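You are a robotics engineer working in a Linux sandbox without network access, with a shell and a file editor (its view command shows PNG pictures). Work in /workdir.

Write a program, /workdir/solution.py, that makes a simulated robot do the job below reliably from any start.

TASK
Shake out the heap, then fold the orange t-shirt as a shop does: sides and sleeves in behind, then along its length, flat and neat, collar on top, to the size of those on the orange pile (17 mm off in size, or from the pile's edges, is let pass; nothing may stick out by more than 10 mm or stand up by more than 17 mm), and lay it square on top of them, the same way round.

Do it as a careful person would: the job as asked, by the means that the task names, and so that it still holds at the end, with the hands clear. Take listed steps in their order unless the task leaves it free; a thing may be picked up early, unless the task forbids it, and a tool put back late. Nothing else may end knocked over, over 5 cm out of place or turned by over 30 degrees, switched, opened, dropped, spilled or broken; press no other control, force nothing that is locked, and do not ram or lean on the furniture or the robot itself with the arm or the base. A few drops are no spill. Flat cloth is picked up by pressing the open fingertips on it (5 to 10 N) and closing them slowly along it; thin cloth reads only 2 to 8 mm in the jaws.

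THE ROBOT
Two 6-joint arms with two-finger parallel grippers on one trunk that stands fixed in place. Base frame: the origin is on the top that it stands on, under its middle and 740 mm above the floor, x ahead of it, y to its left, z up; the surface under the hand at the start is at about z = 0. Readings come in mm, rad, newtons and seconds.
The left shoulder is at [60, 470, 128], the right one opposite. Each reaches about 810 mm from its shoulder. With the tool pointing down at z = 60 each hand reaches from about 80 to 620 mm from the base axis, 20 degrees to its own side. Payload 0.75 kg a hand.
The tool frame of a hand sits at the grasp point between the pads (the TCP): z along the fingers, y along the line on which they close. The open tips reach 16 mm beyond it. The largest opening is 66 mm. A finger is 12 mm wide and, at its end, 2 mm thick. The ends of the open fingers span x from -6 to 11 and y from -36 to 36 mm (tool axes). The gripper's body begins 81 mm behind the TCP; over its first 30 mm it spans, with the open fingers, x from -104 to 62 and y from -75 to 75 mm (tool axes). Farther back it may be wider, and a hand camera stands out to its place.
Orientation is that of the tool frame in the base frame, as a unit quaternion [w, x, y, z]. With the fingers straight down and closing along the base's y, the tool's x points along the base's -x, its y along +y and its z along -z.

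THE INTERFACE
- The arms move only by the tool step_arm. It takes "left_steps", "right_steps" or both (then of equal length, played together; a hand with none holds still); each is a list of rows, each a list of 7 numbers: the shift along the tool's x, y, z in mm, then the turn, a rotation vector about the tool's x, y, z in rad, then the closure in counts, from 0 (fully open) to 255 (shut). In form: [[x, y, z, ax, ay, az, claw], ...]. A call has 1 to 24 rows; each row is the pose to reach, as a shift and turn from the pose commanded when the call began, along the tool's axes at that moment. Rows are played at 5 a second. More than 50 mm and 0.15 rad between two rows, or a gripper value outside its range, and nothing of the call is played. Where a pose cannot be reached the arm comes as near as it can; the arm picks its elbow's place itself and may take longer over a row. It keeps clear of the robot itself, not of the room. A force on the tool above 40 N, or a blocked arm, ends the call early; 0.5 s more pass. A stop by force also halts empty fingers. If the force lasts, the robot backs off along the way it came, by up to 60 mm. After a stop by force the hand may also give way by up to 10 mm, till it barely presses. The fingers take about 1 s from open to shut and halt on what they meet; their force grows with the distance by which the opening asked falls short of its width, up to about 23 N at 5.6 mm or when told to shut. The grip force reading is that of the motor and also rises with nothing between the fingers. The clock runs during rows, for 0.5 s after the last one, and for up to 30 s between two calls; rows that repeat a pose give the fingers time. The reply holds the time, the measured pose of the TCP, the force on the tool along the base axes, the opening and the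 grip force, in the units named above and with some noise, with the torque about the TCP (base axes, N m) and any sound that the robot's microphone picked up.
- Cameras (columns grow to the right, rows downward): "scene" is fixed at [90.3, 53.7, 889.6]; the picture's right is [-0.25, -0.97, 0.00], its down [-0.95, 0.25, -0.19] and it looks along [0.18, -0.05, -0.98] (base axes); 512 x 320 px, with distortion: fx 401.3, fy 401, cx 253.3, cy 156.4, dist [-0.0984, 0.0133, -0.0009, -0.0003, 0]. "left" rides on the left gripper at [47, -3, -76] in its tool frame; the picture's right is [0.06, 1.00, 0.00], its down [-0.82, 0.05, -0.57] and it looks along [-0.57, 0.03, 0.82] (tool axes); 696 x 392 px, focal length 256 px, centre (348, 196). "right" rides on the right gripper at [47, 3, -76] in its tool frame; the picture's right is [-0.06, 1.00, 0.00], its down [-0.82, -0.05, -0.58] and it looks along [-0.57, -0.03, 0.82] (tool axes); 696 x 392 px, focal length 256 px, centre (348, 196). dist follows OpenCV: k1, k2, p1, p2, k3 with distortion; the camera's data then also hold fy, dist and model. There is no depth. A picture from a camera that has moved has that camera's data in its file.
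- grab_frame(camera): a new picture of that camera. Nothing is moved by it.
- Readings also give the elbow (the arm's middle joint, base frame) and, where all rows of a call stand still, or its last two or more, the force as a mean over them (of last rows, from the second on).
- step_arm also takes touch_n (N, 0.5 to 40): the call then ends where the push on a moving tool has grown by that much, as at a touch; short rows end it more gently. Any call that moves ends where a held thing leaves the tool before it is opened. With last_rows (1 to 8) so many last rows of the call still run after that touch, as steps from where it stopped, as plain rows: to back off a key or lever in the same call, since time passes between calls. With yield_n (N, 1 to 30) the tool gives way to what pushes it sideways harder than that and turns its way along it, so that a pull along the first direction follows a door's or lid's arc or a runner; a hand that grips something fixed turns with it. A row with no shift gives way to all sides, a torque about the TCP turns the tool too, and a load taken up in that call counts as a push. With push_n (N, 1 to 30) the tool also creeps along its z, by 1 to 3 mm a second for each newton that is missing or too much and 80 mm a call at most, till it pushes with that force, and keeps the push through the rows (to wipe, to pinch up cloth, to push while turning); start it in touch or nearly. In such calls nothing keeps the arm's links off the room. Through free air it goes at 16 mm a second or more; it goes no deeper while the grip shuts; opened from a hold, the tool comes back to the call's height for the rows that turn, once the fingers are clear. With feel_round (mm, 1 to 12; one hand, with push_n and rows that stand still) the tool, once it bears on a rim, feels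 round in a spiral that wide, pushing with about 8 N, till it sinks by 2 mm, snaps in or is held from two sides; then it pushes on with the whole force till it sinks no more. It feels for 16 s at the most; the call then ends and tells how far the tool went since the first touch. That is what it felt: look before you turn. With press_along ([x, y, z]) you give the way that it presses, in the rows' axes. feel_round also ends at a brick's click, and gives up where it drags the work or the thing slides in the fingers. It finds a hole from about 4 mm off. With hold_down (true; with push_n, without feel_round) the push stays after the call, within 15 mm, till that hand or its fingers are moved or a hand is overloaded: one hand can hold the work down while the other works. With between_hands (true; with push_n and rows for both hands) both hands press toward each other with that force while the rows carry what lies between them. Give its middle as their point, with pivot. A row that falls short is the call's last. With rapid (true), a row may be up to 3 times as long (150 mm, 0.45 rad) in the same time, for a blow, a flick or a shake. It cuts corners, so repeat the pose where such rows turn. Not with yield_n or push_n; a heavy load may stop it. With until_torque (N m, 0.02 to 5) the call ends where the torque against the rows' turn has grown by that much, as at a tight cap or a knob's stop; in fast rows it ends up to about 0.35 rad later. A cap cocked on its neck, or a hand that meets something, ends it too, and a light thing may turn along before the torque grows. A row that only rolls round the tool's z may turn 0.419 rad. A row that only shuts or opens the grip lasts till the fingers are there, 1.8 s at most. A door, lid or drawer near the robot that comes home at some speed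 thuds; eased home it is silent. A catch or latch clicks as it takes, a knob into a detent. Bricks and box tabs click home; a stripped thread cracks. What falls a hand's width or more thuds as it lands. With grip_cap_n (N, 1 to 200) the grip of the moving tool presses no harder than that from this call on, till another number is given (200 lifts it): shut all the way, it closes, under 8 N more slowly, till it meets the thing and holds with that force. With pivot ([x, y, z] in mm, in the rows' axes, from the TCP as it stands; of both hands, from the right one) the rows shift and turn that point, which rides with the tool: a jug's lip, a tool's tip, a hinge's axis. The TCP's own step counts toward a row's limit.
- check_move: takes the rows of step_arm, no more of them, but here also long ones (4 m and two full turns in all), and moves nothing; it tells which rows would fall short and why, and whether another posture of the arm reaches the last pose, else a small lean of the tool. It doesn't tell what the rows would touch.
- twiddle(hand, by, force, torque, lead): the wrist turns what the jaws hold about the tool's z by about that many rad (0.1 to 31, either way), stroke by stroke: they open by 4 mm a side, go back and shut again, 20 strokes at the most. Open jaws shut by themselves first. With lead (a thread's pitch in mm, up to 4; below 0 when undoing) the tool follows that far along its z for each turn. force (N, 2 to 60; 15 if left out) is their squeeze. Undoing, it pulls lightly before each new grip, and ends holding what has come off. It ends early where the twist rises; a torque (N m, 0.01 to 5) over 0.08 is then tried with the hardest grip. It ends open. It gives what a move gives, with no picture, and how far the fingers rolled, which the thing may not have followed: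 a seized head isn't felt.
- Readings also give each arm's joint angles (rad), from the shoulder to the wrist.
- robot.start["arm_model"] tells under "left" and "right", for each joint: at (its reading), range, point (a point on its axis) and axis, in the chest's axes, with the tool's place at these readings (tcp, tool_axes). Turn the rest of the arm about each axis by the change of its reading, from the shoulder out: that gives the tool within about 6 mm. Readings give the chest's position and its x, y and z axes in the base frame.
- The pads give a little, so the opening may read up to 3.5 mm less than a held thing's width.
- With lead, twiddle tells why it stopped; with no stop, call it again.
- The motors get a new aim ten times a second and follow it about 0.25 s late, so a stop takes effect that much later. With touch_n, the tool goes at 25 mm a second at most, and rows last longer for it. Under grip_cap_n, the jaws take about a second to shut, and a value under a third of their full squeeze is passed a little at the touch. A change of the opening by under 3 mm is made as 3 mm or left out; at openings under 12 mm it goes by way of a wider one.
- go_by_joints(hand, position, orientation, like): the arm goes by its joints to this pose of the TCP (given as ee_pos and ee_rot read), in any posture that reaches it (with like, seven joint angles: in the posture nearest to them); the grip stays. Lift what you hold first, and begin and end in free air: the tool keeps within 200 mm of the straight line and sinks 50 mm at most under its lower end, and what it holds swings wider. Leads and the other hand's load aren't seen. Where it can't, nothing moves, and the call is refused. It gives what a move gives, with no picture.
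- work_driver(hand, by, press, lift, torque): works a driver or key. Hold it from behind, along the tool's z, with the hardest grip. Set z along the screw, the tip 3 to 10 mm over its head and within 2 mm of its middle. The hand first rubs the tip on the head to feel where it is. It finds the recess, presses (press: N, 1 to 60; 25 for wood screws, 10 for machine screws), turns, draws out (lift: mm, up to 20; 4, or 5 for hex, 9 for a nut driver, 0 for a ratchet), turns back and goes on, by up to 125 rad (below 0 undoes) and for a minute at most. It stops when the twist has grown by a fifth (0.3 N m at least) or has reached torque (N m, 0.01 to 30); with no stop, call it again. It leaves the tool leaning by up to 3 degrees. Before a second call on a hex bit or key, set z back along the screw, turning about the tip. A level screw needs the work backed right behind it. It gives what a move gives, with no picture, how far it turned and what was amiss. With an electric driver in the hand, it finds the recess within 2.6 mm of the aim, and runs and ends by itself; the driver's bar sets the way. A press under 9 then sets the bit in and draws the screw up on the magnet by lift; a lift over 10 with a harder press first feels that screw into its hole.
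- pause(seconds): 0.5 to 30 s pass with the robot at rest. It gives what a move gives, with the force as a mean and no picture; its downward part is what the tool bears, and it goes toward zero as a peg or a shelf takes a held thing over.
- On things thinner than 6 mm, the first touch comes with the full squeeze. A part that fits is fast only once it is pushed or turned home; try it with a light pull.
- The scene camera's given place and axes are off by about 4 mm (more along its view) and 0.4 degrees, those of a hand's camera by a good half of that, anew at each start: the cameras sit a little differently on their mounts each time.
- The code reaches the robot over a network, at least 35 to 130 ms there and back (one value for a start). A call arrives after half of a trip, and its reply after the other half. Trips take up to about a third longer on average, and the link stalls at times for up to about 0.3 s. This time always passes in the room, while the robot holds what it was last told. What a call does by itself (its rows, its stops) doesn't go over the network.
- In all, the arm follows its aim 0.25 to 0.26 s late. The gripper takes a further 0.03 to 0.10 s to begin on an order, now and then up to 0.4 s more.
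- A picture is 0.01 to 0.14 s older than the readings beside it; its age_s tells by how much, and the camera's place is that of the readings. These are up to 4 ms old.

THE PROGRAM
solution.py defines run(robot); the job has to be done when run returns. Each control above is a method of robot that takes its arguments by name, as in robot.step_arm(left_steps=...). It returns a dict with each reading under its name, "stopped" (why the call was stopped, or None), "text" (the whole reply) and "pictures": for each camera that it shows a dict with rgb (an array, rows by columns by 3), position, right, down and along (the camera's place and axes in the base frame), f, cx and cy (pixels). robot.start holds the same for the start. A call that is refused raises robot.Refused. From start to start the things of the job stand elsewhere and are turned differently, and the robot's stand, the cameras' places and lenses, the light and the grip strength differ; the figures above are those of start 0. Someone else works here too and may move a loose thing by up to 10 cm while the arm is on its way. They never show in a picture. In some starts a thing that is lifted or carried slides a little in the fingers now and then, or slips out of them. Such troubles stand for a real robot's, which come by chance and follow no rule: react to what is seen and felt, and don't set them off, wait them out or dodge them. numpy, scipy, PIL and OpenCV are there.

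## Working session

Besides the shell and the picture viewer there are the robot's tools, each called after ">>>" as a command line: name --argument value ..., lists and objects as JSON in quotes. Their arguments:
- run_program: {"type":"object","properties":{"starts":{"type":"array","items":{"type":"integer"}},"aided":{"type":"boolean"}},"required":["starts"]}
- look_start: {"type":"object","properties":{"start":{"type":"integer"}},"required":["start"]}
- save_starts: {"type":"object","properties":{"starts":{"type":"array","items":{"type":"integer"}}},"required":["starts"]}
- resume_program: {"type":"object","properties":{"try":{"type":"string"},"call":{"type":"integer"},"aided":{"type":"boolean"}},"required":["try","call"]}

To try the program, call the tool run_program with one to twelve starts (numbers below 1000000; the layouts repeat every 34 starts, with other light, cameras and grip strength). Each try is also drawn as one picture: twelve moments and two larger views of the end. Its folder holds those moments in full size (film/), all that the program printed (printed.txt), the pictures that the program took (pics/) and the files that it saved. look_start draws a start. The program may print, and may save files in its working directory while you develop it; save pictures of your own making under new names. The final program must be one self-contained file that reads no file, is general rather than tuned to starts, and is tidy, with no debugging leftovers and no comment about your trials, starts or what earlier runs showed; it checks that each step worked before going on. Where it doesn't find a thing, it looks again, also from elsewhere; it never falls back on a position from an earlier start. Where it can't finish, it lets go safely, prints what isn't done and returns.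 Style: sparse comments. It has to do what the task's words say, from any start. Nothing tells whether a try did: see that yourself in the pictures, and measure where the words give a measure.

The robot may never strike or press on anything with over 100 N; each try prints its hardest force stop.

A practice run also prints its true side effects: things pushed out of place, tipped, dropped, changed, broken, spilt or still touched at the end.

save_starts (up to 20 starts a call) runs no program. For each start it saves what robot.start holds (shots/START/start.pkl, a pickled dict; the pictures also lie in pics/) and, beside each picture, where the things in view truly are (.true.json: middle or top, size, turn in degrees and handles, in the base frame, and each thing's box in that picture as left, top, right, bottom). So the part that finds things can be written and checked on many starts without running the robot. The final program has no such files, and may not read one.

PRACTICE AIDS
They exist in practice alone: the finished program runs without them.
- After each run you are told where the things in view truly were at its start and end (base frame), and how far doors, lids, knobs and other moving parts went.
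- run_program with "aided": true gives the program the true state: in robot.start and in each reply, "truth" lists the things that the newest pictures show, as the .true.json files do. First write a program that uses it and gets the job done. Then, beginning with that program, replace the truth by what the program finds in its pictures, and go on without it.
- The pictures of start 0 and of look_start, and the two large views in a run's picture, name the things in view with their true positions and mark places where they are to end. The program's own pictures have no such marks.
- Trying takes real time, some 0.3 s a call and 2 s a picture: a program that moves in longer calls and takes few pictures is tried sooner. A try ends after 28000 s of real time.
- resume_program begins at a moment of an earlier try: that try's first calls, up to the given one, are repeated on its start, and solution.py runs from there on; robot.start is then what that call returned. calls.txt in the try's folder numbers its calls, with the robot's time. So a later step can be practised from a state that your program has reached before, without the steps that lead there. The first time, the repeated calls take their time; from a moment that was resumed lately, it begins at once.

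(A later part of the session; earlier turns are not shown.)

```bash
cd /workdir; mkdir -p src/g_batch2; cp g/* src/g_batch2/; cat g/a_core.py g/d_plan.py
```

```text
"""Shakes out a t-shirt, folds it as a shop does and lays it on the pile. Lengths in mm, angles in rad."""
import contextlib
import itertools
import math
import re

import cv2
import numpy as np
from scipy.spatial.transform import Rotation

HANDS = ("left", "right")
SIDE = {"left": 1, "right": -1}
SHOULDER = {"left": np.array([60.0, 470.0, 128.0]), "right": np.array([60.0, -470.0, 128.0])}
MAST_TOP = np.array([-140.0, 0.0, 680.0])
X, Y = np.eye(2)
DOWN = np.diag([-1.0, 1.0, -1.0])
OPEN, SHUT = 0, 255
TIP = 16.0
EYE = np.array([47.0, 0.0, -92.0])
# The gripper and wrist as balls, in tool axes from the fingertips.
BALLS = np.array([(0, 57, -112), (0, -57, -112), (-80, 0, -120), (-80, 0, -152), (40, 0, -100), (0, 0, -120), (0, 0, -170), (0, 0, -216)], float)
RADII = np.array([24, 24, 29, 30, 24, 40, 40, 42], float)

# Landmarks of the flat shirt as (from the hem, from the centre line).
HEM, ARMPIT, CUFF_LOW, CUFF, SEAM, COLLAR, NAPE = np.array(
    [(0, 154), (250, 150), (238, 180), (305, 232), (385, 150), (430, 58), (414, 0)], float)
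# Length and width of a folded shirt, of the pile's outline without the collar's points, and of the board under it.
FOLDED, PILE, BOARD = np.array([(229, 189), (219, 187), (280, 230)], float)
PILE_TOP = 50.0
# The size folded to, and how far from the fold a folded shirt turns when it is towed by that.
LENGTH, WIDTH, AXLE = 225.0, 181.0, 155.0


class Failed(Exception):
    pass


def vec(*a):
    return np.array(a, float)


def xyz(p, z):
    return vec(p[0], p[1], z)


def norm(v):
    return np.linalg.norm(v, axis=-1)


def unit(v):
    return v / max(norm(v), 1e-9)


def wrap(a):
    return (a + math.pi) % (2 * math.pi) - math.pi


def heading(a):
    return np.stack([np.cos(a), np.sin(a)], -1)


def angle_of(v):
    return np.arctan2(v[..., 1], v[..., 0])


def left_of(u):
    return np.stack([-u[..., 1], u[..., 0]], -1)


def turned(v, angle):
    return math.cos(angle) * v + math.sin(angle) * left_of(v)


def counts(width):
    return SHUT * (1 - width / 66)


def spin(axes, *angles):
    return Rotation.from_euler(axes, np.stack(np.broadcast_arrays(*angles), -1)).as_matrix()


def tool(yaw, pitch=0.0):
    """Tool axes facing `yaw`, jaws closing across it, the fingers swung forward by `pitch`."""
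    return spin("ZY", yaw, -pitch) @ DOWN


def edge_tool(yaw, facing, lean, pitch=0.0):
    """Jaws closing along `yaw`, the fingers leaning that way; facing +1 faces to the right of it."""
    return spin("ZY", yaw, -lean) @ tool(-facing * math.pi / 2, pitch)


def swung(R, toward, angle):
    """The tool axes R with the fingers swung toward a level direction."""
    return Rotation.from_rotvec(angle * vec(toward[1], -toward[0], 0)).as_matrix() @ R


def turn_between(a, b):
    return Rotation.from_matrix(a.T @ b).as_rotvec()


class Frame:
    """Table axes: v points along `yaw`, u to the left of it."""

    def __init__(self, origin, yaw):
        self.origin, self.yaw = np.asarray(origin, float), yaw
        self.v = heading(yaw)
        self.u = left_of(self.v)

    def at(self, s, t):
        return self.origin + np.multiply.outer(s, self.u) + np.multiply.outer(t, self.v)

    def of(self, p):
        return (p - self.origin) @ self.u, (p - self.origin) @ self.v

    def moved(self, s, t=0.0, turn=0.0):
        return Frame(self.origin + np.asarray(s)[..., None] * self.u + np.asarray(t)[..., None] * self.v, self.yaw + turn)

    def ways(self, ways):
        """Fingertips and tool axes given in this frame's axes, in the base's."""
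        tips, R, cost = ways
        Q = spin("ZY", self.yaw, 0)[..., None, :, :]
        return (Q @ tips[..., None])[..., 0] + (self.origin @ np.eye(2, 3))[..., None, :], Q @ R, cost

    def towed(self, turn, pull=0.0):
        """The frame of a folded shirt whose fold is swung round and then drawn along."""
        return self.moved(AXLE, 0, turn).moved(-AXLE - pull)


class Pose:
    """Where the fingertips are, the tool's axes and the closure."""

    def __init__(self, tip, R, grip=SHUT):
        self.tip, self.R, self.grip = np.array(tip, float), np.array(R, float), grip

    def but(self, by=(0, 0, 0), grip=None):
        return Pose(self.tip + by, self.R, self.grip if grip is None else grip)

    def toward(self, other, t):
        R = self.R @ Rotation.from_rotvec(t * turn_between(self.R, other.R)).as_matrix()
        return Pose(self.tip + t * (other.tip - self.tip), R, self.grip + t * (other.grip - self.grip))

    @property
    def tcp(self):
        return self.tip - TIP * self.R[:, 2]


class Arms:
    """Base-frame motion on top of step_arm. When mirrored, left and right swap in all that is read and sent."""

    def __init__(self, robot):
        self.robot, self.now = robot, robot.start
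        self.flip, self.name = vec(1, 1, 1), {h: h for h in HANDS}
        self.cmd = {h: self.measured(h, OPEN if self.opening(h) > 30 else SHUT) for h in HANDS}

    def mirror(self):
        m = vec(1, -1, 1)
        other = dict(zip(HANDS, HANDS[::-1]))
        self.flip, self.name = self.flip * m, {h: self.name[other[h]] for h in HANDS}
        self.cmd = {other[h]: Pose(P.tip * m, P.R * np.outer(m, m), P.grip) for h, P in self.cmd.items()}

    def read(self, h, what):
        return np.array(self.now[f"{self.name[h]}_{what}"], float)

    def measured(self, h, grip=SHUT):
        R = Rotation.from_quat(np.roll(self.read(h, "ee_rot"), -1)).as_matrix() * np.outer(self.flip, self.flip)
        return Pose(self.read(h, "ee_pos") * self.flip + TIP * R[:, 2], R, grip)

    def tip(self, h):
        return self.measured(h).tip

    def force(self, h):
        return self.read(h, "force") * self.flip

    def opening(self, h):
        return float(self.read(h, "opening"))

    def picture(self, camera):
        camera = self.name.get(camera, camera)
        cam = dict(self.robot.grab_frame(camera=camera)["pictures"][camera])
        return {**cam, **{k: np.array(cam[k], float) * self.flip for k in ("position", "right", "down", "along")}}

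    def rows(self, legs, step, turn):
        """Cuts legs ({hand: Pose}, with an optional least row count "n") into rows."""
        hands = [h for h in HANDS if any(h in leg for leg in legs)]
        at, rows = {h: self.cmd[h] for h in hands}, []
        for leg in legs:
            to = {h: leg.get(h, at[h]) for h in hands}
            n = max([leg.get("n", 1)] + [math.ceil(max(
                norm(to[h].tcp - at[h].tcp) / step, norm(turn_between(at[h].R, to[h].R)) / turn) - 1e-6) for h in hands])
            rows += [{h: at[h].toward(to[h], (k + 1) / n) for h in hands} for k in range(n)]
            at = to
        return rows

    def go(self, *legs, **options):
        """Plays the legs; False if the arms were stopped or fell short."""
        step, turn = (135, 0.4) if options.get("rapid") else (44, 0.135)
        rows = [{h: within_reach(h, P) for h, P in row.items()} for row in self.rows(legs, step, turn)]
        rows = self.rows(rows, step + 4, turn + 0.01)
        return all(self.play(rows[k:k + 24], **options) for k in range(0, len(rows), 24))

    def play(self, rows, **options):
        steps = {}
        for h in rows[0]:
            c = self.cmd[h]
            steps[self.name[h] + "_steps"] = [
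                [*map(float, c.R.T @ (r[h].tcp - c.tcp) * self.flip),
                 *map(float, turn_between(c.R, r[h].R) * self.flip * self.flip[1]), int(round(r[h].grip))] for r in rows]
        way = options.get("press_along", vec(0, 0, 1))
        if "press_along" in options:
            options["press_along"] = [float(v) for v in way * self.flip]
        self.now = self.robot.step_arm(**steps, **options)
        stopped, text = self.now["stopped"], self.now["text"]
        short = [int(k) for k in re.findall(r"out of reach[^\n]*?row (\d+)", text)]
        for h in rows[0]:
            last = rows[min(short) - 1 if short else -1][h]
            if stopped or self.name[h] + " hand out of reach" in text:
                last = self.measured(h, last.grip)
            elif "push_n" in options:
                down = last.R @ way
                last = last.but(by=down * (self.tip(h)[2] - 9 - last.tip[2]) / down[2])
            self.cmd[h] = last
        trace(self, rows, options)  # DEBUG
        return not (stopped or short)


def wrist_and_elbow(h, tip, R):
    """Where wrist and elbow are for a pose, and its margin to the arm's limits, roughly in mm."""
    w = tip - 216 * R[..., 2] - SHOULDER[h]
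    d, r = norm(w), norm(w[..., :2])
    c = d.clip(50, 605)
    up = np.arctan2(w[..., 2], r) + np.arccos((306**2 + c * c - 300**2) / (2 * 306 * c))
    out, z = w * (1, 1, 0) / (r[..., None] + 1e-9), vec(0, 0, 1)
    elbow = 306 * (np.cos(up)[..., None] * out + np.sin(up)[..., None] * z)
    fore = (w * (c / d)[..., None] - elbow) / 300
    side = np.cross(z, out)
    along, across, over = ((a[..., None] * R).sum(-2) for a in (fore, side, np.cross(fore, side)))
    q2, q4 = math.pi / 2 - up - 0.196, np.arctan2(across[..., 2], -over[..., 2])
    q5, q6 = np.arccos(along[..., 2].clip(-1, 1)), np.arctan2(-along[..., 1], -along[..., 0])
    slack = np.min([602 - d, d - 196, r - 45, 300 * (1.21 - q2), 200 * (2.16 - q5), 200 * (q5 - 0.25),
                    200 * (2.6 - abs(q4)), 200 * (2.9 - abs(q6))], 0)
    return w + SHOULDER[h], elbow + SHOULDER[h], slack


def body(tip, R):
    return tip[..., None, :] + BALLS @ np.swapaxes(R, -1, -2)


def gap(a, b):
    """The room between two grippers, each given as (tips, axes)."""
    return (norm(body(*a)[..., None, :] - body(*b)[..., None, :, :]) - RADII[:, None] - RADII).min((-1, -2))


def short_of(margin, wanted=20):
    return (wanted - margin).clip(0) + 3 * (-margin).clip(0)


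def leanings(tip, R, step=0.4, most=1.2, dislike=25):
    """Ways to be at a place, as (tips, axes, costs): R itself and R leant to any side."""
    w = patch(vec(0, 0), most, step).reshape(-1, 2)
    w = np.pad(w[norm(w) < most + 0.05], ((0, 0), (0, 1)))
    return np.broadcast_to(tip, w.shape), Rotation.from_rotvec(w).as_matrix() @ R, dislike * norm(w)


def within_reach(h, P):
    if wrist_and_elbow(h, P.tip, P.R)[2] > 3:
        return P
    tips, R, cost = leanings(P.tip, P.R, 0.05)
    return Pose(P.tip, R[np.argmin(cost + 5 * short_of(wrist_and_elbow(h, tips, R)[2], 4))], P.grip)


class Site:
    """A place to grip, by a point of the cloth's edge and the way inward from it.

    With `facing` (+1 or -1) the outer finger goes under the edge; without, both fingers pinch `depth` inside it."""

    def __init__(self, edge, inward, facing=0, pitch=0.0, depth=15, width=44, lean=0.15, z=0.0, skew=0.24, scoop=0.0):
        self.edge, self.inward, self.facing, self.z = np.array(edge, float), inward, facing, z
        self.pitch, self.depth, self.width, self.lean, self.skew, self.scoop = pitch, depth, width, lean, skew, scoop

    def ways(self, skews=5, pitches=17):
        skew, pitch = (a.ravel() for a in np.meshgrid(np.linspace(-self.skew, self.skew, skews), np.linspace(-0.8, 0.8, pitches)))
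        yaw, cost = angle_of(self.inward) + skew, 7 * abs(skew) / self.skew + 12 * abs(pitch - self.pitch)
        if not self.facing:
            return np.tile(xyz(self.edge + self.depth * self.inward, self.z), (len(yaw), 1)), tool(yaw, pitch), cost
        R = edge_tool(yaw, self.facing, self.lean, pitch)
        return xyz(self.edge - 9 * self.inward, self.z) + self.facing * self.width / 2 * R[..., 1], R, cost


class Room:
    """What the hands and the shirt have to keep clear of."""

    def __init__(self):
        self.limit, self.wall, self.pile, self.top = 480.0, True, None, PILE_TOP

    def free(self, P):
        """How far table points lie from the table's ends and from the robot's feet."""
        return np.min([self.limit - P[..., 0], P[..., 0] + 40, norm(P) - 48,
                       *(norm(P - s[:2]) - 100 for s in SHOULDER.values())], 0)

    def off_board(self, P):
        return -depth_in(P, self.pile.origin, self.pile.yaw, BOARD)

    def surface(self, P):
        """The height at which cloth lies that hangs down from the pile."""
        return PILE_TOP * np.clip(1 + depth_in(P, self.pile.origin, self.pile.yaw, FOLDED + 30) / 80, 0, 1)

    def margin(self, h, tip, R):
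        wrist, elbow, slack = wrist_and_elbow(h, tip, R)
        arm = wrist[..., None, :] + (elbow - wrist)[..., None, :] * vec(0.2, 0.33, 0.6)[:, None]
        C = np.concatenate([body(tip, R), arm], -2)
        flat, z = C[..., :2], C[..., 2]
        up = unit(MAST_TOP)
        far = [z + 12, norm(C - (C @ up)[..., None] * up) - 22, np.hypot((norm(flat) - 45).clip(0), (z - 50).clip(0)),
               *(np.hypot((norm(flat - s[:2]) - 68).clip(0), (z - 190).clip(0)) for s in SHOULDER.values())]
        if self.wall:
            far.append(self.limit - 5 - C[..., 0])
        if self.pile:
            beside = -depth_in(flat, self.pile.origin, self.pile.yaw, FOLDED)
            far.append(np.hypot(beside.clip(0), (z - self.top).clip(0)) + 6)
        foot = np.maximum(norm(tip[..., :2] - SHOULDER[h][:2]) - 112, tip[..., 2] - 90)
        before_mast = np.maximum(wrist[..., 0] + 20, SIDE[h] * tip[..., 1])
        return np.min([slack, foot, before_mast, (np.min(far, 0) - np.append(RADII, (70, 70, 36))).min(-1)], 0)

    def strain(self, ways, F=None, via=((0, 0, 40),)):
        """How badly each choice among the hands' ways suits, come to by `via`; F holds the frames they are given in."""
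        costs = []
        for h, way in ways.items():
            tips, R, cost = F.ways(way) if F else way
            costs.append(cost + short_of(np.min([self.margin(h, tips + by, R) for by in ((0, 0, 0), *via)], 0)))
        if len(ways) == 1:
            return costs[0][..., None]
        a, b = ways.values()
        return costs[0][..., :, None] + costs[1][..., None, :] + short_of(gap((a[0][:, None], a[1][:, None]), b[:2]), 14)

    def best(self, ways, **options):
        strain = self.strain(ways, **options)
        picks = np.unravel_index(strain.argmin(), strain.shape)
        log("    strain", round(strain.min()))  # DEBUG
        return {h: Pose(w[0][k], w[1][k]) for (h, w), k in zip(ways.items(), picks)}

    def aim(self, h, tip, R, grip=SHUT):
        """The pose with the fingertips at `tip`, leaning from R no more than reach and room demand."""
        tips, R, cost = leanings(tip, R, 0.1)
        return Pose(tip, R[np.argmin(cost + short_of(self.margin(h, tips, R)))], grip)

    def clear(self, h, P):
        """The pose, shifted and leant as little as keeps the arm clear."""
        by = np.array(list(itertools.product(range(-120, 121, 40), range(-120, 121, 40), (0, 60))))
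        tips, R, cost = leanings(P.tip, P.R, 0.2, 0.8)
        cost = cost + 0.2 * norm(by)[:, None] + short_of(self.margin(h, tips + by[:, None], np.broadcast_to(R, (len(by), *R.shape))))
        i, j = np.unravel_index(cost.argmin(), cost.shape)
        return Pose(P.tip + by[i], R[j], P.grip)

    def apart(self, leg):
        """The leg, with the two grippers leant away from each other if they would meet."""
        if not all(h in leg for h in HANDS) or gap(*((leg[h].tip, leg[h].R) for h in HANDS)) > 5:
            return leg
        poses = self.best({h: leanings(leg[h].tip, leg[h].R, 0.15, 0.6) for h in HANDS}, via=())
        return {**leg, **{h: P.but(grip=leg[h].grip) for h, P in poses.items()}}

    def place(self, cost, centre, yaw):
        """The frame round the preferred one that has the least cost."""
        best = vec(0, 0, 0)
        for span, n in (((200, 200, 0.6), (9, 9, 7)), ((36, 36, 0.14), (5, 5, 5))):
            x = best + np.stack(np.meshgrid(*map(np.linspace, np.negative(span), span, n)), -1).reshape(-1, 3)
            total = cost(Frame(centre + x[:, :2], yaw + x[:, 2])) + 0.06 * norm(x[:, :2]) + 30 * abs(x[:, 2])
            best = x[total.argmin()]
        log("    place", np.round(centre + best[:2]), round(yaw + best[2], 2), "cost", round(total.min()))  # DEBUG
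        return Frame(centre + best[:2], yaw + best[2])
```

```bash
cd /workdir; cat g/e_hands.py g/z_debug.py
```

```text
def seen(found, what):
    if found is None:
        raise Failed(f"{what} is not to be seen")
    return found


class Hands(Arms):
    """Takes hold of cloth, carries it and lets it go."""

    def __init__(self, robot):
        super().__init__(robot)
        self.room, self.holding, self.laid = Room(), set(), False
        self.aim = self.room.aim
        # Where each hand's readings put a point, less where the scene camera puts it.
        self.offset = {h: vec(0, 0) for h in HANDS}

    def move(self, *legs, **options):
        """Plays the legs; where an arm falls short, it goes on with those that follow."""
        legs = [self.room.apart(leg) for leg in legs]

        def distance(leg):
            return max(norm(self.tip(h) - leg[h].tip) for h in HANDS if h in leg)

        for attempt in range(3):
            arrived = self.go(*legs, **options)
            if any(self.opening(h) < 1.2 for h in self.holding):
                raise Failed("the shirt slipped out of a hand")
            if arrived or distance(legs[-1]) < 15:
                return
            if attempt and self.now["stopped"]:
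                break
            legs = legs[np.argmin([distance(leg) for leg in legs]) + 1:] or legs[-1:]
        if distance(legs[-1]) > 30:
            raise Failed("an arm did not get where it should")

    def travel(self, poses, *then):
        """Goes through free air, round the front of the mast and the way that the wrists can roll."""
        n = 1 + int(max(norm(P.tip - self.cmd[h].tip) for h, P in poses.items()) / 180)
        legs = [{} for _ in range(2 * n - 1)]
        for h, P in poses.items():
            start, M = self.cmd[h], self.cmd[h].toward(P, 0.5)
            tip = np.maximum(M.tip, (170, -999, 190)) if norm(P.tip - start.tip) > 250 else M.tip
            rolls = [wrap(angle_of(Q.R[:, 1]) - math.pi / 2 - angle_of(Q.tip - SHOULDER[h])) for Q in (start, P)]
            R = M.R if abs(rolls[0] - rolls[1]) < 2.6 else tool(angle_of(tip - SHOULDER[h]) + np.mean(rolls))
            M = self.room.clear(h, Pose(tip, R, P.grip))
            for k, leg in enumerate(legs, 1):
                leg[h] = self.room.clear(h, start.toward(M, k / n) if k < n else M.toward(P, k / n - 1))
        self.move(*legs, poses, *then)

    def park(self, hands=HANDS):
        poses = {h: Pose((300, 530 * SIDE[h], 250), tool(-0.9 * SIDE[h]), OPEN) for h in hands}
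        poses = {h: P for h, P in poses.items() if norm(self.cmd[h].tip - P.tip) > 5}
        if poses:
            self.travel(poses)

    def settle(self, tips):
        """Brings the fingertips as they are read to these places."""
        self.move({**{h: self.cmd[h].but(by=np.clip(p - self.tip(h), -30, 30)) for h, p in tips.items()}, "n": 2})

    def hover(self, poses, height=24):
        legs = [{h: P.but(by=(0, 0, z)) for h, P in poses.items()} for z in (height + 20, height)]
        if any(norm(self.cmd[h].tip - P.tip) > 90 for h, P in poses.items()):
            self.travel({h: self.aim(h, P.tip + (0, 0, 110), P.R, P.grip) for h, P in poses.items()}, *legs)
        else:
            self.move(*legs)
        # A press leaves the arm's aim at an unknown height, so take it anew from the readings.
        for h in poses:
            self.cmd[h] = self.cmd[h].but(by=(0, 0, self.tip(h)[2] - 3 - self.cmd[h].tip[2]))

    def locate(self, h, view, site, first):
        """Where the hand's own camera puts the site's edge point."""
        close = Map([Picture(self.picture(h))], min(view.z, 6))
        if first:
            self.offset[h] = shift_between(view, close, site.edge, self.offset[h])
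        edge, n = site.edge + self.offset[h], site.inward
        rim = close.edge(edge + 22 * n, -n, 8, 60)
        log("    align", h, np.round(self.offset[h]), "rim", rim and round((rim[0] - edge) @ n, 1))  # DEBUG
        return rim[0] if rim and abs((rim[0] - edge) @ n) < (6 if first else 30) else edge

    def press_and_shut(self, poses, force, scoops):
        """Presses the open fingertips down at these poses and shuts them slowly along what they rest on."""
        options, above = {"push_n": force}, {}
        for h, P in poses.items():
            up = P.R[:, 2] / P.R[2, 2]
            if len(poses) == 1:
                up, options["press_along"] = vec(0, 0, 1), -self.cmd[h].R[2]
            above[h] = P.but(by=13 * up + xyz(np.clip(self.cmd[h].tip - self.tip(h), -6, 6), 0))
        legs = [{**above, "n": 2}, {**above, "n": 6}]
        for k in range(1, 10):
            t = min(k / 7, 1)
            legs.append({h: P.but(by=t * xyz(scoops[h], -33 * (1 - P.grip / SHUT) * abs(P.R[2, 1])) + 0.8 * (-1) ** k * P.R[:, 0],
                                  grip=P.grip + t * (SHUT - P.grip)) for h, P in above.items()})
        if not self.go(*legs, **options):
            self.go({**{h: self.cmd[h].but(grip=SHUT, by=(0, 0, -6)) for h in poses}, "n": 2})

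    def grab(self, view, sites, lift=30):
        """Grips at the sites and lifts. Gives, by hand, the edge point beside the tips and how far inside it they shut."""
        todo, grips = dict(sites), {}
        for attempt in range(3):
            poses = {h: P.but(grip=counts(todo[h].width)) for h, P in self.room.best({h: s.ways() for h, s in todo.items()}).items()}
            self.hover({h: P.but(by=xyz(self.offset[h], 0)) for h, P in poses.items()})
            edges = {h: self.locate(h, view, s, attempt == 0) if view else s.edge + self.offset[h] for h, s in todo.items()}
            self.press_and_shut({h: P.but(by=xyz(edges[h] - todo[h].edge, 0)) for h, P in poses.items()}, 5 + attempt,
                                {h: s.scoop * s.inward for h, s in todo.items()})
            for h, s in todo.items():
                depth = (self.tip(h)[:2] - edges[h]) @ s.inward
                grips[h] = self.tip(h)[:2] - depth * s.inward, depth
            self.go({h: within_reach(h, Pose(xyz(self.cmd[h].tip, s.z + lift), self.cmd[h].R)) for h, s in todo.items()})
            for h in todo:  # DEBUG
                self.picture(h)  # DEBUG
                log("GRIP", h, "op", self.opening(h), "in", round(grips[h][1]), "side", round((grips[h][0] - edges[h]) @ left_of(todo[h].inward)))  # DEBUG
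            self.holding |= {h for h in todo if self.opening(h) >= 1.2}
            todo = {h: s for h, s in todo.items() if h not in self.holding}
            if not todo:
                return grips
            for s in todo.values():
                s.width, s.depth, s.lean = min(s.width + 6, 64), s.depth + 4, (0.3, 0.0, 0.0)[attempt]
        raise Failed("the fingers did not get the cloth")

    def release(self, outward, width=32, back=32):
        """Opens the jaws, the lower finger staying where it is, and draws them out level."""
        self.holding -= set(outward)
        opened = {h: self.cmd[h].but(grip=counts(width), by=xyz(3 * d, 0) + 0.4 * width * self.cmd[h].R[2, 1] * self.cmd[h].R[:, 1])
                  for h, d in outward.items()}
        clear = {}
        for h, P in opened.items():
            tip = P.tip + xyz(back * outward[h], 10)
            if self.room.off_board(tip[:2]) < 22:
                tip[2] = max(tip[2], 45)
            clear[h] = self.aim(h, tip, P.R, P.grip)
        self.go({**opened, "n": 2}, self.room.apart({**clear, "n": 3}))
        self.rise(outward)

    def rise(self, hands):
        up = {}
        for h in hands:
            P = self.cmd[h]
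            out = (P.tip - SHOULDER[h])[:2]
            up[h] = self.aim(h, P.tip + xyz(unit(out) * np.clip(170 - norm(out), 0, 50), 90), P.R, P.grip)
        self.go(self.room.apart(up))

    def shake(self, *shifts):
        top = {h: self.cmd[h] for h in HANDS}
        self.move(*[{h: P.but(by=by) for h, P in top.items()} for by in (*shifts, (0, 0, 0), (0, 0, 0))], rapid=True)

    def stretch(self, limit):
        """Draws the hands apart until the cloth between them pulls; gives their distance as commanded."""
        for step in range(6):
            span = (self.tip("left") - self.tip("right")) * (1, 1, 0)
            pull = (self.force("right") - self.force("left")) @ unit(span) / 2
            log("    stretch", round(norm(span)), round(pull, 1))  # DEBUG
            if (pull > 4.5 and step) or norm(span) > limit:
                break
            self.move({h: self.cmd[h].but(by=SIDE[h] * (10 if norm(span) < limit - 50 else 5) * unit(span)) for h in HANDS})
        return norm((self.cmd["left"].tip - self.cmd["right"].tip)[:2])


import json
import time

T0 = time.time()
VAR = {"width": 60, "lean": 0.3, "scoop": 10, "inset": 23, "run": 15, "lay": 0.55, "open": 40, "cuff": 0, "roll": 58, "nudges": 2, "rounds": 2}
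VARIANTS = []
JOB = []


def log(*a):
    with open("log.txt", "a") as f:
        print(*a, file=f)


def tag(name):
    log("==", name, JOB[1])


def snap(job, name, *cams):
    job.picture("scene")
    tag(name)
    for cam in cams:
        job.picture(cam)


def begin(robot, job):
    JOB[:] = job, 0
    picture = job.picture

    def counted(camera):
        JOB[1] += camera == "scene"
        return picture(camera)
    job.picture = counted
    if VARIANTS:
        seed = int(np.asarray(robot.start["pictures"]["scene"]["position"]).dot([7, 13, 29]))
        VAR.update(VARIANTS[IDS.get(seed, seed) % len(VARIANTS)])
    log("VAR", VAR)


def trace(arms, rows, options):
    n = arms.now
    s = f"[t={n['time']:.1f} r={time.time()-T0:.0f}] {len(rows)}r {[k for k in options] or ''}"
    for h in rows[0]:
        w = rows[-1][h].tip
        s += f" | {h[0]} {np.round(w).astype(int).tolist()} e{np.round(arms.tip(h)-w).astype(int).tolist()} op {arms.opening(h)} F{np.round(arms.force(h)).astype(int).tolist()}"
    log(s.replace(", ", ","))
    at = [{h: r.get(h, arms.cmd[h]) for h in HANDS} for r in rows]
    P = {h: (np.array([r[h].tip for r in at]), np.array([r[h].R for r in at])) for h in HANDS}
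    m = {h: arms.room.margin(h, *P[h]) for h in rows[0]}
    m["gap"] = gap(*P.values())
    for k, v in m.items():
        if v.min() < 2:
            log("    TIGHT", k, round(v.min()), "row", v.argmin(), [at[v.argmin()][h].tip.round().tolist() for h in HANDS if k in (h, "gap")])
    for line in n["text"].split("\n"):
        if line and not line.startswith(("left_", "right_", "time", "chest", "left joints", "right joints")):
            log("    !", line)
    for t in n.get("truth") or []:
        if t["name"] == "orange t-shirt":
            log("    truth", str((np.array(t["own_corners"] + [t["neck"]]) * arms.flip).astype(int).tolist()).replace(" ", ""), "open", t["lies_open"], "top", t["top_z"])
    rec = {k: v for k, v in n.items() if k not in ("pictures", "text")}
    rec["cmd"] = {h: [arms.cmd[h].tip.tolist(), arms.cmd[h].R.tolist(), arms.cmd[h].grip] for h in HANDS}
    with open("data.jsonl", "a") as f:
        f.write(json.dumps(rec, default=lambda o: np.asarray(o).tolist()) + "\n")


IDS = {}
```

```bash
cd /workdir; sed -n 1,300p g/f_job.py
```

```text
def line_sites(hem, seam, u):
    return {"right": Site(hem, u, pitch=0.1, width=50, skew=0.2), "left": Site(seam, -u, pitch=0.1, width=50, skew=0.2)}


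def flap_sites(hem, cuff, v):
    return {"right": Site(hem, -v, 1), "left": Site(cuff, -v, -1)}


def hem_sites(far, near, u):
    return {"right": Site(far, u, 1, -0.3, width=48, lean=0.1), "left": Site(near, u, -1, -0.3, width=48, lean=0.1)}


def fold_site(F, facing, z=0.0):
    return Site(F.origin, F.u, facing, width=56, lean=0.3, z=z)


class Job(Hands):
    """The steps of the task. Left and right are swapped if need be, so that the pile always lies to the right."""

    def overhead(self, h, point):
        """A picture from the hand's camera, held over a point with the fingers swung out of its view."""
        yaw, pitch, z = (a.ravel() for a in np.meshgrid(np.arange(-2.4, 1.3, 0.3), (-0.8, -0.6, -0.4), (380, 420, 460)))
        R = tool(yaw * SIDE[h], pitch)
        tips = np.column_stack([np.tile(point, (len(z), 1)), z]) - R @ EYE
        P = self.room.best({h: (tips, R, 40 * (pitch + 0.8) + 0.1 * (460 - z) + 4 * abs(yaw + 0.9))}, via=())[h].but(grip=OPEN)
        self.travel({h: P}, {h: P, "n": 2})
        return Picture(self.picture(h))

    def survey(self):
        self.park()
        pictures = [Picture(self.picture("scene"))]
        pile = spot_pile(pictures)
        for x, h in itertools.product((120, 330), HANDS):
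            if not pile:
                pictures.append(self.overhead(h, vec(x, 230 * SIDE[h])))
                self.park()
                pile = spot_pile(pictures)
        if seen(pile, "the pile").origin[1] > 0:
            self.mirror()
            pile = Frame(pile.origin * (1, -1), -pile.yaw)
        self.scene = Picture(self.picture("scene"))
        self.room.limit, self.room.wall = find_limit(self.scene) or find_limit(self.overhead("left", vec(420, 150))) or (560, True)
        self.find_pile(pile)
        log("room", self.room.limit, self.room.wall, "mirrored", self.flip[1] < 0)  # DEBUG

    def find_pile(self, guess):
        """Finds the pile from above with a hand's camera and, where it shows, in the scene camera's picture."""
        above = self.overhead("right", guess.origin)
        pile = seen(spot_pile([above]), "the pile")
        if self.room.pile:
            pile = fit_pile(above, Frame(pile.origin, guess.yaw + wrap(4 * (pile.yaw - guess.yaw)) / 4))[0]
        else:
            pile = toward_collar(above, fit_pile(above, pile)[0])
        self.room.pile, self.from_above = pile, (guess.origin, pile)
        self.park()
        fitted, share = fit_pile(Picture(self.picture("scene")), pile)
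        if share > 0.5 and norm(fitted.origin - pile.origin) < 60:
            self.room.pile = fitted
        log("pile hand", pile.origin.round(), round(pile.yaw, 3), "scene", fitted.origin.round(), round(fitted.yaw, 3), round(share, 2))  # DEBUG

    def cost(self, F, cloth, *pairs, weight=1.0):
        """How badly the frames F suit cloth at these (s, t) and these pairs of ways, given in their axes."""
        room, total = self.room, 0
        for s, t in cloth:
            P = F.at(s, t)
            total += 0.5 * (15 - room.free(P)).clip(0) + 0.5 * (12 - room.off_board(P)).clip(0)
            total += 10 * (1 - np.mean([self.scene.at(P + by, 0, "seen") for by in (30 * X, -30 * X, 30 * Y, -30 * Y)], 0))
        for pair in pairs:
            ways = {h: w.ways(3, 5) if isinstance(w, Site) else w for h, w in pair.items()}
            total += weight * room.strain(ways, F, via=()).min((-1, -2))
        return total

    def plan(self):
        """Chooses where the shirt is laid down after each of its three hangs."""
        def across(lean, *tips):
            return {h: leanings(vec(*tip), swung(tool(-SIDE[h] * math.pi / 2, 0.3), X, lean)) for h, tip in zip(HANDS, tips)}

        far_half = [HEM, CUFF, SEAM, COLLAR]
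        line = line_sites(vec(91, 0), vec(91, 412), Y)
        self.shaken_at = self.room.place(lambda F: self.cost(
            F, [(105, 20), (160, 90), (40, 90), (0, -10)], across(0, (248, 230, 160), (248, -230, 160)),
            {"right": Site(vec(60, 95), heading(0.34), 1)}) + 0.15 * self.cost(F, [(-176, 140), (-200, 250)]), vec(215, -47), 0.35)
        self.spread_at = self.room.place(lambda F: self.cost(
            F, far_half + [COLLAR * (1, -1), CUFF * (1, -1), HEM * (1, -1), (100, -154), (-25, 0), (-25, 91), (125, 140), (125, 0), (345, -255)], line,
            across(0, (-250, 330, 14), (-143, -30, 20))) + self.cost(
            F, [], across(0.9, (270, 300, 470), (270, 0, 450)), weight=0.12), vec(300, -45), 0)
        self.folded_at = self.room.place(lambda F: self.cost(
            F, far_half + [(s, -92) for s in (-30, 100, 415, 450)] + [(-10, 0), (-15, 130)], flap_sites(vec(154, 17), CUFF[::-1], X),
            hem_sites(vec(73, 0), vec(-73, 0), Y), across(0.4, (-92, 430, 12), (-92, -15, 12))) + self.cost(
            F, [], across(0.6, (245, 400, 350), (245, 15, 350)), line, weight=0.2) + 0.5 * np.min(
            [self.drag_cost(F, drag) for drag in (110, 190)], 0), vec(290, -75), 0)

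    def drag_cost(self, F, drag):
        def hem(s, z):
            return {h: leanings(vec(-73 * SIDE[h], s - drag, z), edge_tool(math.pi / 2, -SIDE[h], 0, -0.3), 0.3) for h in HANDS}

        return self.cost(F, [(170 - drag, t) for t in (-92, 0, 92)], hem(335, 30)) + self.cost(F, [], hem(90, 150), weight=0.5)

    def look(self, z=4.0, hands=HANDS):
        """The map and outline of the shirt; a hand's camera adds what the scene camera cannot show."""
        self.park(hands)
        view = Map([Picture(self.picture("scene"))], z, self.room.pile)
        outline = view.outline(vec(280, 60), 460)
        for h in hands[::-1]:
            if outline is None:
                hidden = vec(330, 150 * SIDE[h])[None]
            else:
                hidden = outline[~np.all([view.shows(outline + 9 * d) for d in (X, Y, -X, -Y)], 0)]
            if outline is None or (len(hidden) > 25 and len(hands) == 2):
                point = hidden[len(hidden) // 2]
                h = "left" if point[1] > 0 else "right"
                log("    hidden", point.round())  # DEBUG
                view.add(self.overhead(h, np.minimum(point, (self.room.limit - 110, 999))), point)
                outline = view.outline(vec(280, 60), 460)
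        return view, seen(outline, "the shirt")

    def farthest_out(self, F, t, *stations):
        """The hands' distance from the frame's axis, cut down to what the wall or the table's end allows."""
        end = min(self.room.limit + (-35 if self.room.wall else 25), 630)
        return min(t, *((end - F.at(s, 0)[0]) / F.v[0] for s in stations))

    def shake_out(self):
        """Lifts the heap by its farthest ends, shakes it and lays it down; the left hand keeps its end."""
        view, outline = self.look(8)
        tag("heap")  # DEBUG
        ends, sites = sorted(farthest_ends(outline), key=lambda p: -p[1]), {}
        for h, p, q in zip(HANDS, ends, ends[::-1]):
            middle = corner(view, p)
            inward = unit(unit(middle - p) + unit(q - p))
            sites[h] = Site(middle - 18 * inward, inward, pitch=0.3, depth=18, skew=0.7)
        self.grab(view, sites, 70)
        F = self.shaken_at

        def pair(centre, apart, z):
            return {h: self.aim(h, xyz(centre + SIDE[h] * apart / 2 * F.u, z), tool(F.yaw - 1.5 * SIDE[h], 0.6)) for h in HANDS}

        middle, top = np.mean(ends, 0), F.at(34, 103)
        forward = np.clip(200 - middle[0], 0, 150) * X
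        self.move({h: self.aim(h, self.cmd[h].tip + xyz(forward, 60), self.cmd[h].R) for h in HANDS},
                  pair((middle + forward + top) / 2, max(300, norm(ends[0] - ends[1])), 260), pair(top, 400, 400), pair(top, 460, 410))
        self.shake((0, 0, -70), (0, 0, 0), (0, 0, -70))
        self.move(*[pair(F.at(0, t), 460, z) for t, z in ((-15, 350), (-5, 315), (136, 216), (248, 160))])
        self.holding.discard("right")
        self.move({"right": self.cmd["right"].but(grip=OPEN, by=xyz(-3 * F.u, 3))})

    def spread(self):
        """Takes the hem's corner under the held cuff, shakes the shirt between the two and lays it out flat."""
        view, outline = self.look(hands=("right",))
        tag("dropped")  # DEBUG
        s, t = self.shaken_at.of(outline)
        tip = outline[np.argmax(0.5 * s - t)]
        n = turned(unit(corner(view, tip, 60) - tip), math.pi / 4)
        hem, out = seen(view.edge(tip - 45 * left_of(n) + 30 * n, -n, 30, 70), "the hem")
        side = seen(view.rim(hem - 14 * out, -left_of(out), 90), "the hem's corner")
        self.grab(view, {"right": Site(side + 14 * out + 16 * left_of(out), -out, 1)}, 40)
        F = self.spread_at

        def hang(s, hem, cuff, lean=0.0, pitch=0.3, apart=312):
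            span = math.sqrt(apart**2 - norm(vec(*hem) - cuff) ** 2)
            return {"right": self.aim("right", xyz(F.at(s, hem[0]), hem[1]), swung(edge_tool(F.yaw + math.pi / 2, 1, 0.5 + pitch), F.v, lean)),
                    "left": self.aim("left", xyz(F.at(s + span, cuff[0]), cuff[1]), swung(tool(F.yaw - math.pi / 2, pitch), F.v, lean))}

        self.move(hang(0, (-60, 220), (60, 260), apart=295), hang(-45, (20, 505), (20, 419), pitch=0.5))
        self.shake(*[xyz(k * 50 * F.v, -10) for k in (-1, 1, -1, 1)], *[(0, 0, z) for z in (0, -90, 0, -90)])
        far, tilt = self.farthest_out(F, 270, 0, 305), 0.3
        z, rise = 425 + 150 * tilt, 312 * math.sin(0.27 - tilt)
        self.move(hang(0, (far, z), (far, z + rise), 0.5), *[
            hang(0, (far - (far + 143) * k**0.85, (z - 20) * (1 - k) + 14), (far - (far + 235) * k**0.85, (z - 20 + rise) * (1 - k) + 14),
                 0.5 * (1 - k), 0.3 * (1 - k), 312 - 8 * k) for k in np.linspace(0.1, 1, 7)])
        self.release({"right": -F.u, "left": unit(F.u - 0.5 * F.v)}, 26)

    def flat_shirt(self, guess):
        """Looks at the shirt laid out. Gives its map, outline, a frame on its far side and the collar's far point."""
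        view, outline = self.look()
        F, fit = fit_shirt(view, guess)
        tag("flat")  # DEBUG
        log("fit", round(fit, 2), F.origin.round(), round(F.yaw, 2))  # DEBUG
        if fit < 0.55:
            raise Failed("the shirt does not lie spread out")
        side, out = seen(view.edge(F.at(120, 100), F.v, 85, 110), "the shirt's side")
        G = Frame(side, angle_of(out))
        return view, outline, G, collar_point(outline, G, -103)

    def turn_over(self, view, G, collar):
        """Lifts the shirt by the line of the first fold and lays it on its other face, the side and sleeve on top."""
        inside = -G.of(collar)[1]
        t = 48 - inside if 94 < inside < 112 else -55
        hem, seam = (seen(view.rim(G.at(s, t), k * G.u, 220), "the shirt's end") for s, k in ((0, -1), (180, 1)))
        log("line", round(t), "collar", round(inside), "length", round(norm(hem - seam)))  # DEBUG
        self.grab(view, line_sites(hem, seam, G.u), 40)
        F, apart = self.folded_at, self.stretch(415)

        def line(s, t, z, lean):
            return {h: self.aim(h, xyz(F.at(s + apart * (h == "left"), t), z), swung(tool(F.yaw - SIDE[h] * math.pi / 2, 0.3), F.v, lean))
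                    for h in HANDS}

        self.move(line(-10, 60, 400, 0))
        self.shake((0, 0, -70), (0, 0, 0), (0, 0, -70))
        far = self.farthest_out(F, 245, 0, 400)
        self.move(line(15, far - 5, 370, 0.3), line(15, far, 335, 0.3),
                  *[line(15, far - (far + 77) * k**0.85, 320 * (1 - k) + 26, 0.3 + 0.2 * k) for k in np.linspace(0.1, 1, 6)])
        self.settle({h: xyz(self.cmd[h].tip[:2] - 15 * F.v, 9) for h in HANDS})
        self.release({h: SIDE[h] * F.u for h in HANDS}, 34)

    def first_fold(self):
        """Turns the shirt over until it lies face down with its near side folded in."""
        view, outline, G, collar = self.flat_shirt(self.spread_at)
        face_up = neckline(view, collar, G) > 0.02
        log("neckline", round(neckline(view, collar, G), 4))  # DEBUG
        for _ in range(4):
            self.turn_over(view, G, collar)
            view, outline, G, collar = self.flat_shirt(self.folded_at)
            # The sleeve folded in may hide the neckline, so what showed before the turn counts as well.
            face_up = not face_up or neckline(view, collar, G) > 0.025
            log("neckline", round(neckline(view, collar, G), 4))  # DEBUG
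            if not face_up:
                return view, outline
        raise Failed("the shirt does not come to lie face down")

    def second_fold(self, view, outline):
        """Folds the far side and sleeve in. Gives a frame on the middle line of the strip."""
        near, out = seen(view.edge(self.folded_at.at(205, -30), -self.folded_at.v, 160, 130), "the first fold")
        F = Frame(near, angle_of(-out))
        cuff = outline[np.argmax(F.of(outline)[1])]
        hem = seen(view.edge(F.at(-100, 190), -F.u, 30, 170), "the hem")
        side = seen(view.edge(hem[0] + 60 * F.u, F.v, 45, 130), "the shirt's side")
        cuff = seen(view.rim(cuff - VAR["cuff"] * F.u - 60 * F.v, F.v, 80), "the cuff")
        sites = flap_sites(meet(hem, side) + 17 * F.u, cuff - 2 * F.v, F.v)
        log("hem corner", round(F.of(sites["right"].edge)[1]), "cuff", round(F.of(cuff)[1]))  # DEBUG
        grips = self.grab(view, sites, 25)
        starts, ends = {h: edge - depth * F.v for h, (edge, depth) in grips.items()}, {}
        for h, taken_up in (("right", 26), ("left", 36)):
            ends[h] = grips[h][0] - (2 * (F.of(sites[h].edge)[1] - WIDTH) - taken_up) * F.v

        def arc(h, a):
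            z = 16 + 10 * a / math.pi + 0.8 * (norm(ends[h] - starts[h]) / 2 - 10) * math.sin(a)
            return self.aim(h, xyz(starts[h] + (ends[h] - starts[h]) * (1 - math.cos(a)) / 2, z),
                            edge_tool(F.yaw + math.pi, -SIDE[h], 0.15 - 0.7 * a / math.pi, 0.1))

        self.move(*[{h: arc(h, a) for h in HANDS} for a in np.linspace(0.13, 0.93, 7) * math.pi])
        self.settle({"right": xyz(ends["right"], 12), "left": xyz(ends["left"], 22)})
        self.release({h: -F.v for h in HANDS}, 32, 30)
        return Frame(F.at(0, WIDTH / 2), F.yaw)

    def measure(self, F, half, z):
        """Looks at the folded shirt round F. Gives its map, a frame in the middle of the end away from the collar, its length and width."""
        view, outline = self.look(z)
        far, near = (seen(view.edge(F.origin, k * F.v, half, 150), "a side of the shirt") for k in (1, -1))
        middle = (far[0] + near[0]) / 2, unit(far[1] - near[1])
        end = seen(view.edge(middle[0], -left_of(middle[1]), 60, 300), "the end of the shirt")
        F = Frame(meet(end, middle), angle_of(middle[1]))
        return view, F, F.of(outline)[0].max(), (far[0] - near[0]) @ F.v

    def corners(self, view, F, s, way, inset):
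        """The points, `inset` from the far and the near side, of the end that lies the given way from `s`."""
        sides = (seen(view.edge(F.at(s, 0), k * F.v, 25, 150), "a side of the shirt")[0] - k * inset * F.v for k in (1, -1))
        return [seen(view.rim(p, way * F.u, 110), "a corner of the shirt") for p in sides]

    def third_fold(self, F):
        """Draws the strip within reach by its hem and folds that up to the shoulders."""
        view, F, length, width = self.measure(F, 150, 7)
        tag("strip")  # DEBUG
        log("strip", round(length), round(width))  # DEBUG
        drag = min(range(90, 251, 20), key=lambda d: self.drag_cost(Frame(F.origin[None], vec(F.yaw)), d)[0])
        sites = hem_sites(*self.corners(view, F, 45, -1, 19), F.u)
        held = {h: F.of(edge - self.offset[h]) for h, (edge, _) in self.grab(view, sites).items()}

        def hem_at(G, s, z, lean):
            return {h: self.aim(h, xyz(G.at(s + held[h][0], held[h][1] - SIDE[h]) + self.offset[h], z),
                                edge_tool(G.yaw + math.pi / 2, -SIDE[h], lean, -0.3)) for h in HANDS}

        back = 105 - drag
        self.move(hem_at(F, min(back + 60, 30), 110, 0.2), hem_at(F, back, 180, 0.2), hem_at(F, back - 15, 150, 0.2))
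        G = follow(view, Map([Picture(self.picture("scene"))], 7), F.moved(length), F.moved(length - drag)).moved(-length)
        tag("dragged")  # DEBUG
        log("drag", drag, "moved", np.round(F.of(G.at(length, 0))) - (length, 0), round(G.yaw - F.yaw, 3))  # DEBUG
        fold = length - LENGTH
        flap = fold - VAR["roll"]
        self.move(hem_at(G, fold - 60, 150, 0.1), *[
            hem_at(G, fold + flap * math.sin(a), 34 + (flap - 12) * math.cos(a), -0.5 * math.sin(a)) for a in (0, 0.35, 0.7, 1.05, 1.35)])
        self.settle({h: P.tip for h, P in hem_at(G, fold + flap, 30, 0).items()})
        self.release({h: G.u for h in HANDS}, 34, 36)
        return G.moved(length - LENGTH / 2)

    def shoulder_sites(self, far, near, u):
        """The grips at the two shoulders, shared out so that the hands do not cross on their way to the pile."""
        hands = HANDS if self.room.pile.u[1] > 0 else HANDS[::-1]
        return {h: Site(p, -u, facing, 0.45, width=VAR["width"], lean=VAR["lean"], skew=0.2, scoop=VAR["scoop"])
                for h, p, facing in zip(hands, (far, near), (1, -1))}

    def tow(self, view, F, turn, pull, turn_on, z=0.0):
        """Takes the folded shirt by the middle of its fold, swings that round, draws it along and swings it on."""
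        bend = F.towed(turn, pull)
        path = [F.towed(k * turn) for k in (0.25, 0.5, 0.75, 1)] + [bend.towed(k * turn_on) for k in (0, 0.25, 0.5, 0.75, 1)]
        site = min((fold_site(F, facing, z) for facing in (1, -1)), key=lambda site: sum(
            self.room.strain({"right": fold_site(G, site.facing, z).ways()}).min() for G in (F, *path[1::2], path[-1])))
        if view is None:
            self.offset.update(self.sight(self.room.best({"right": fold_site(path[-1], site.facing, z).ways()})))
```

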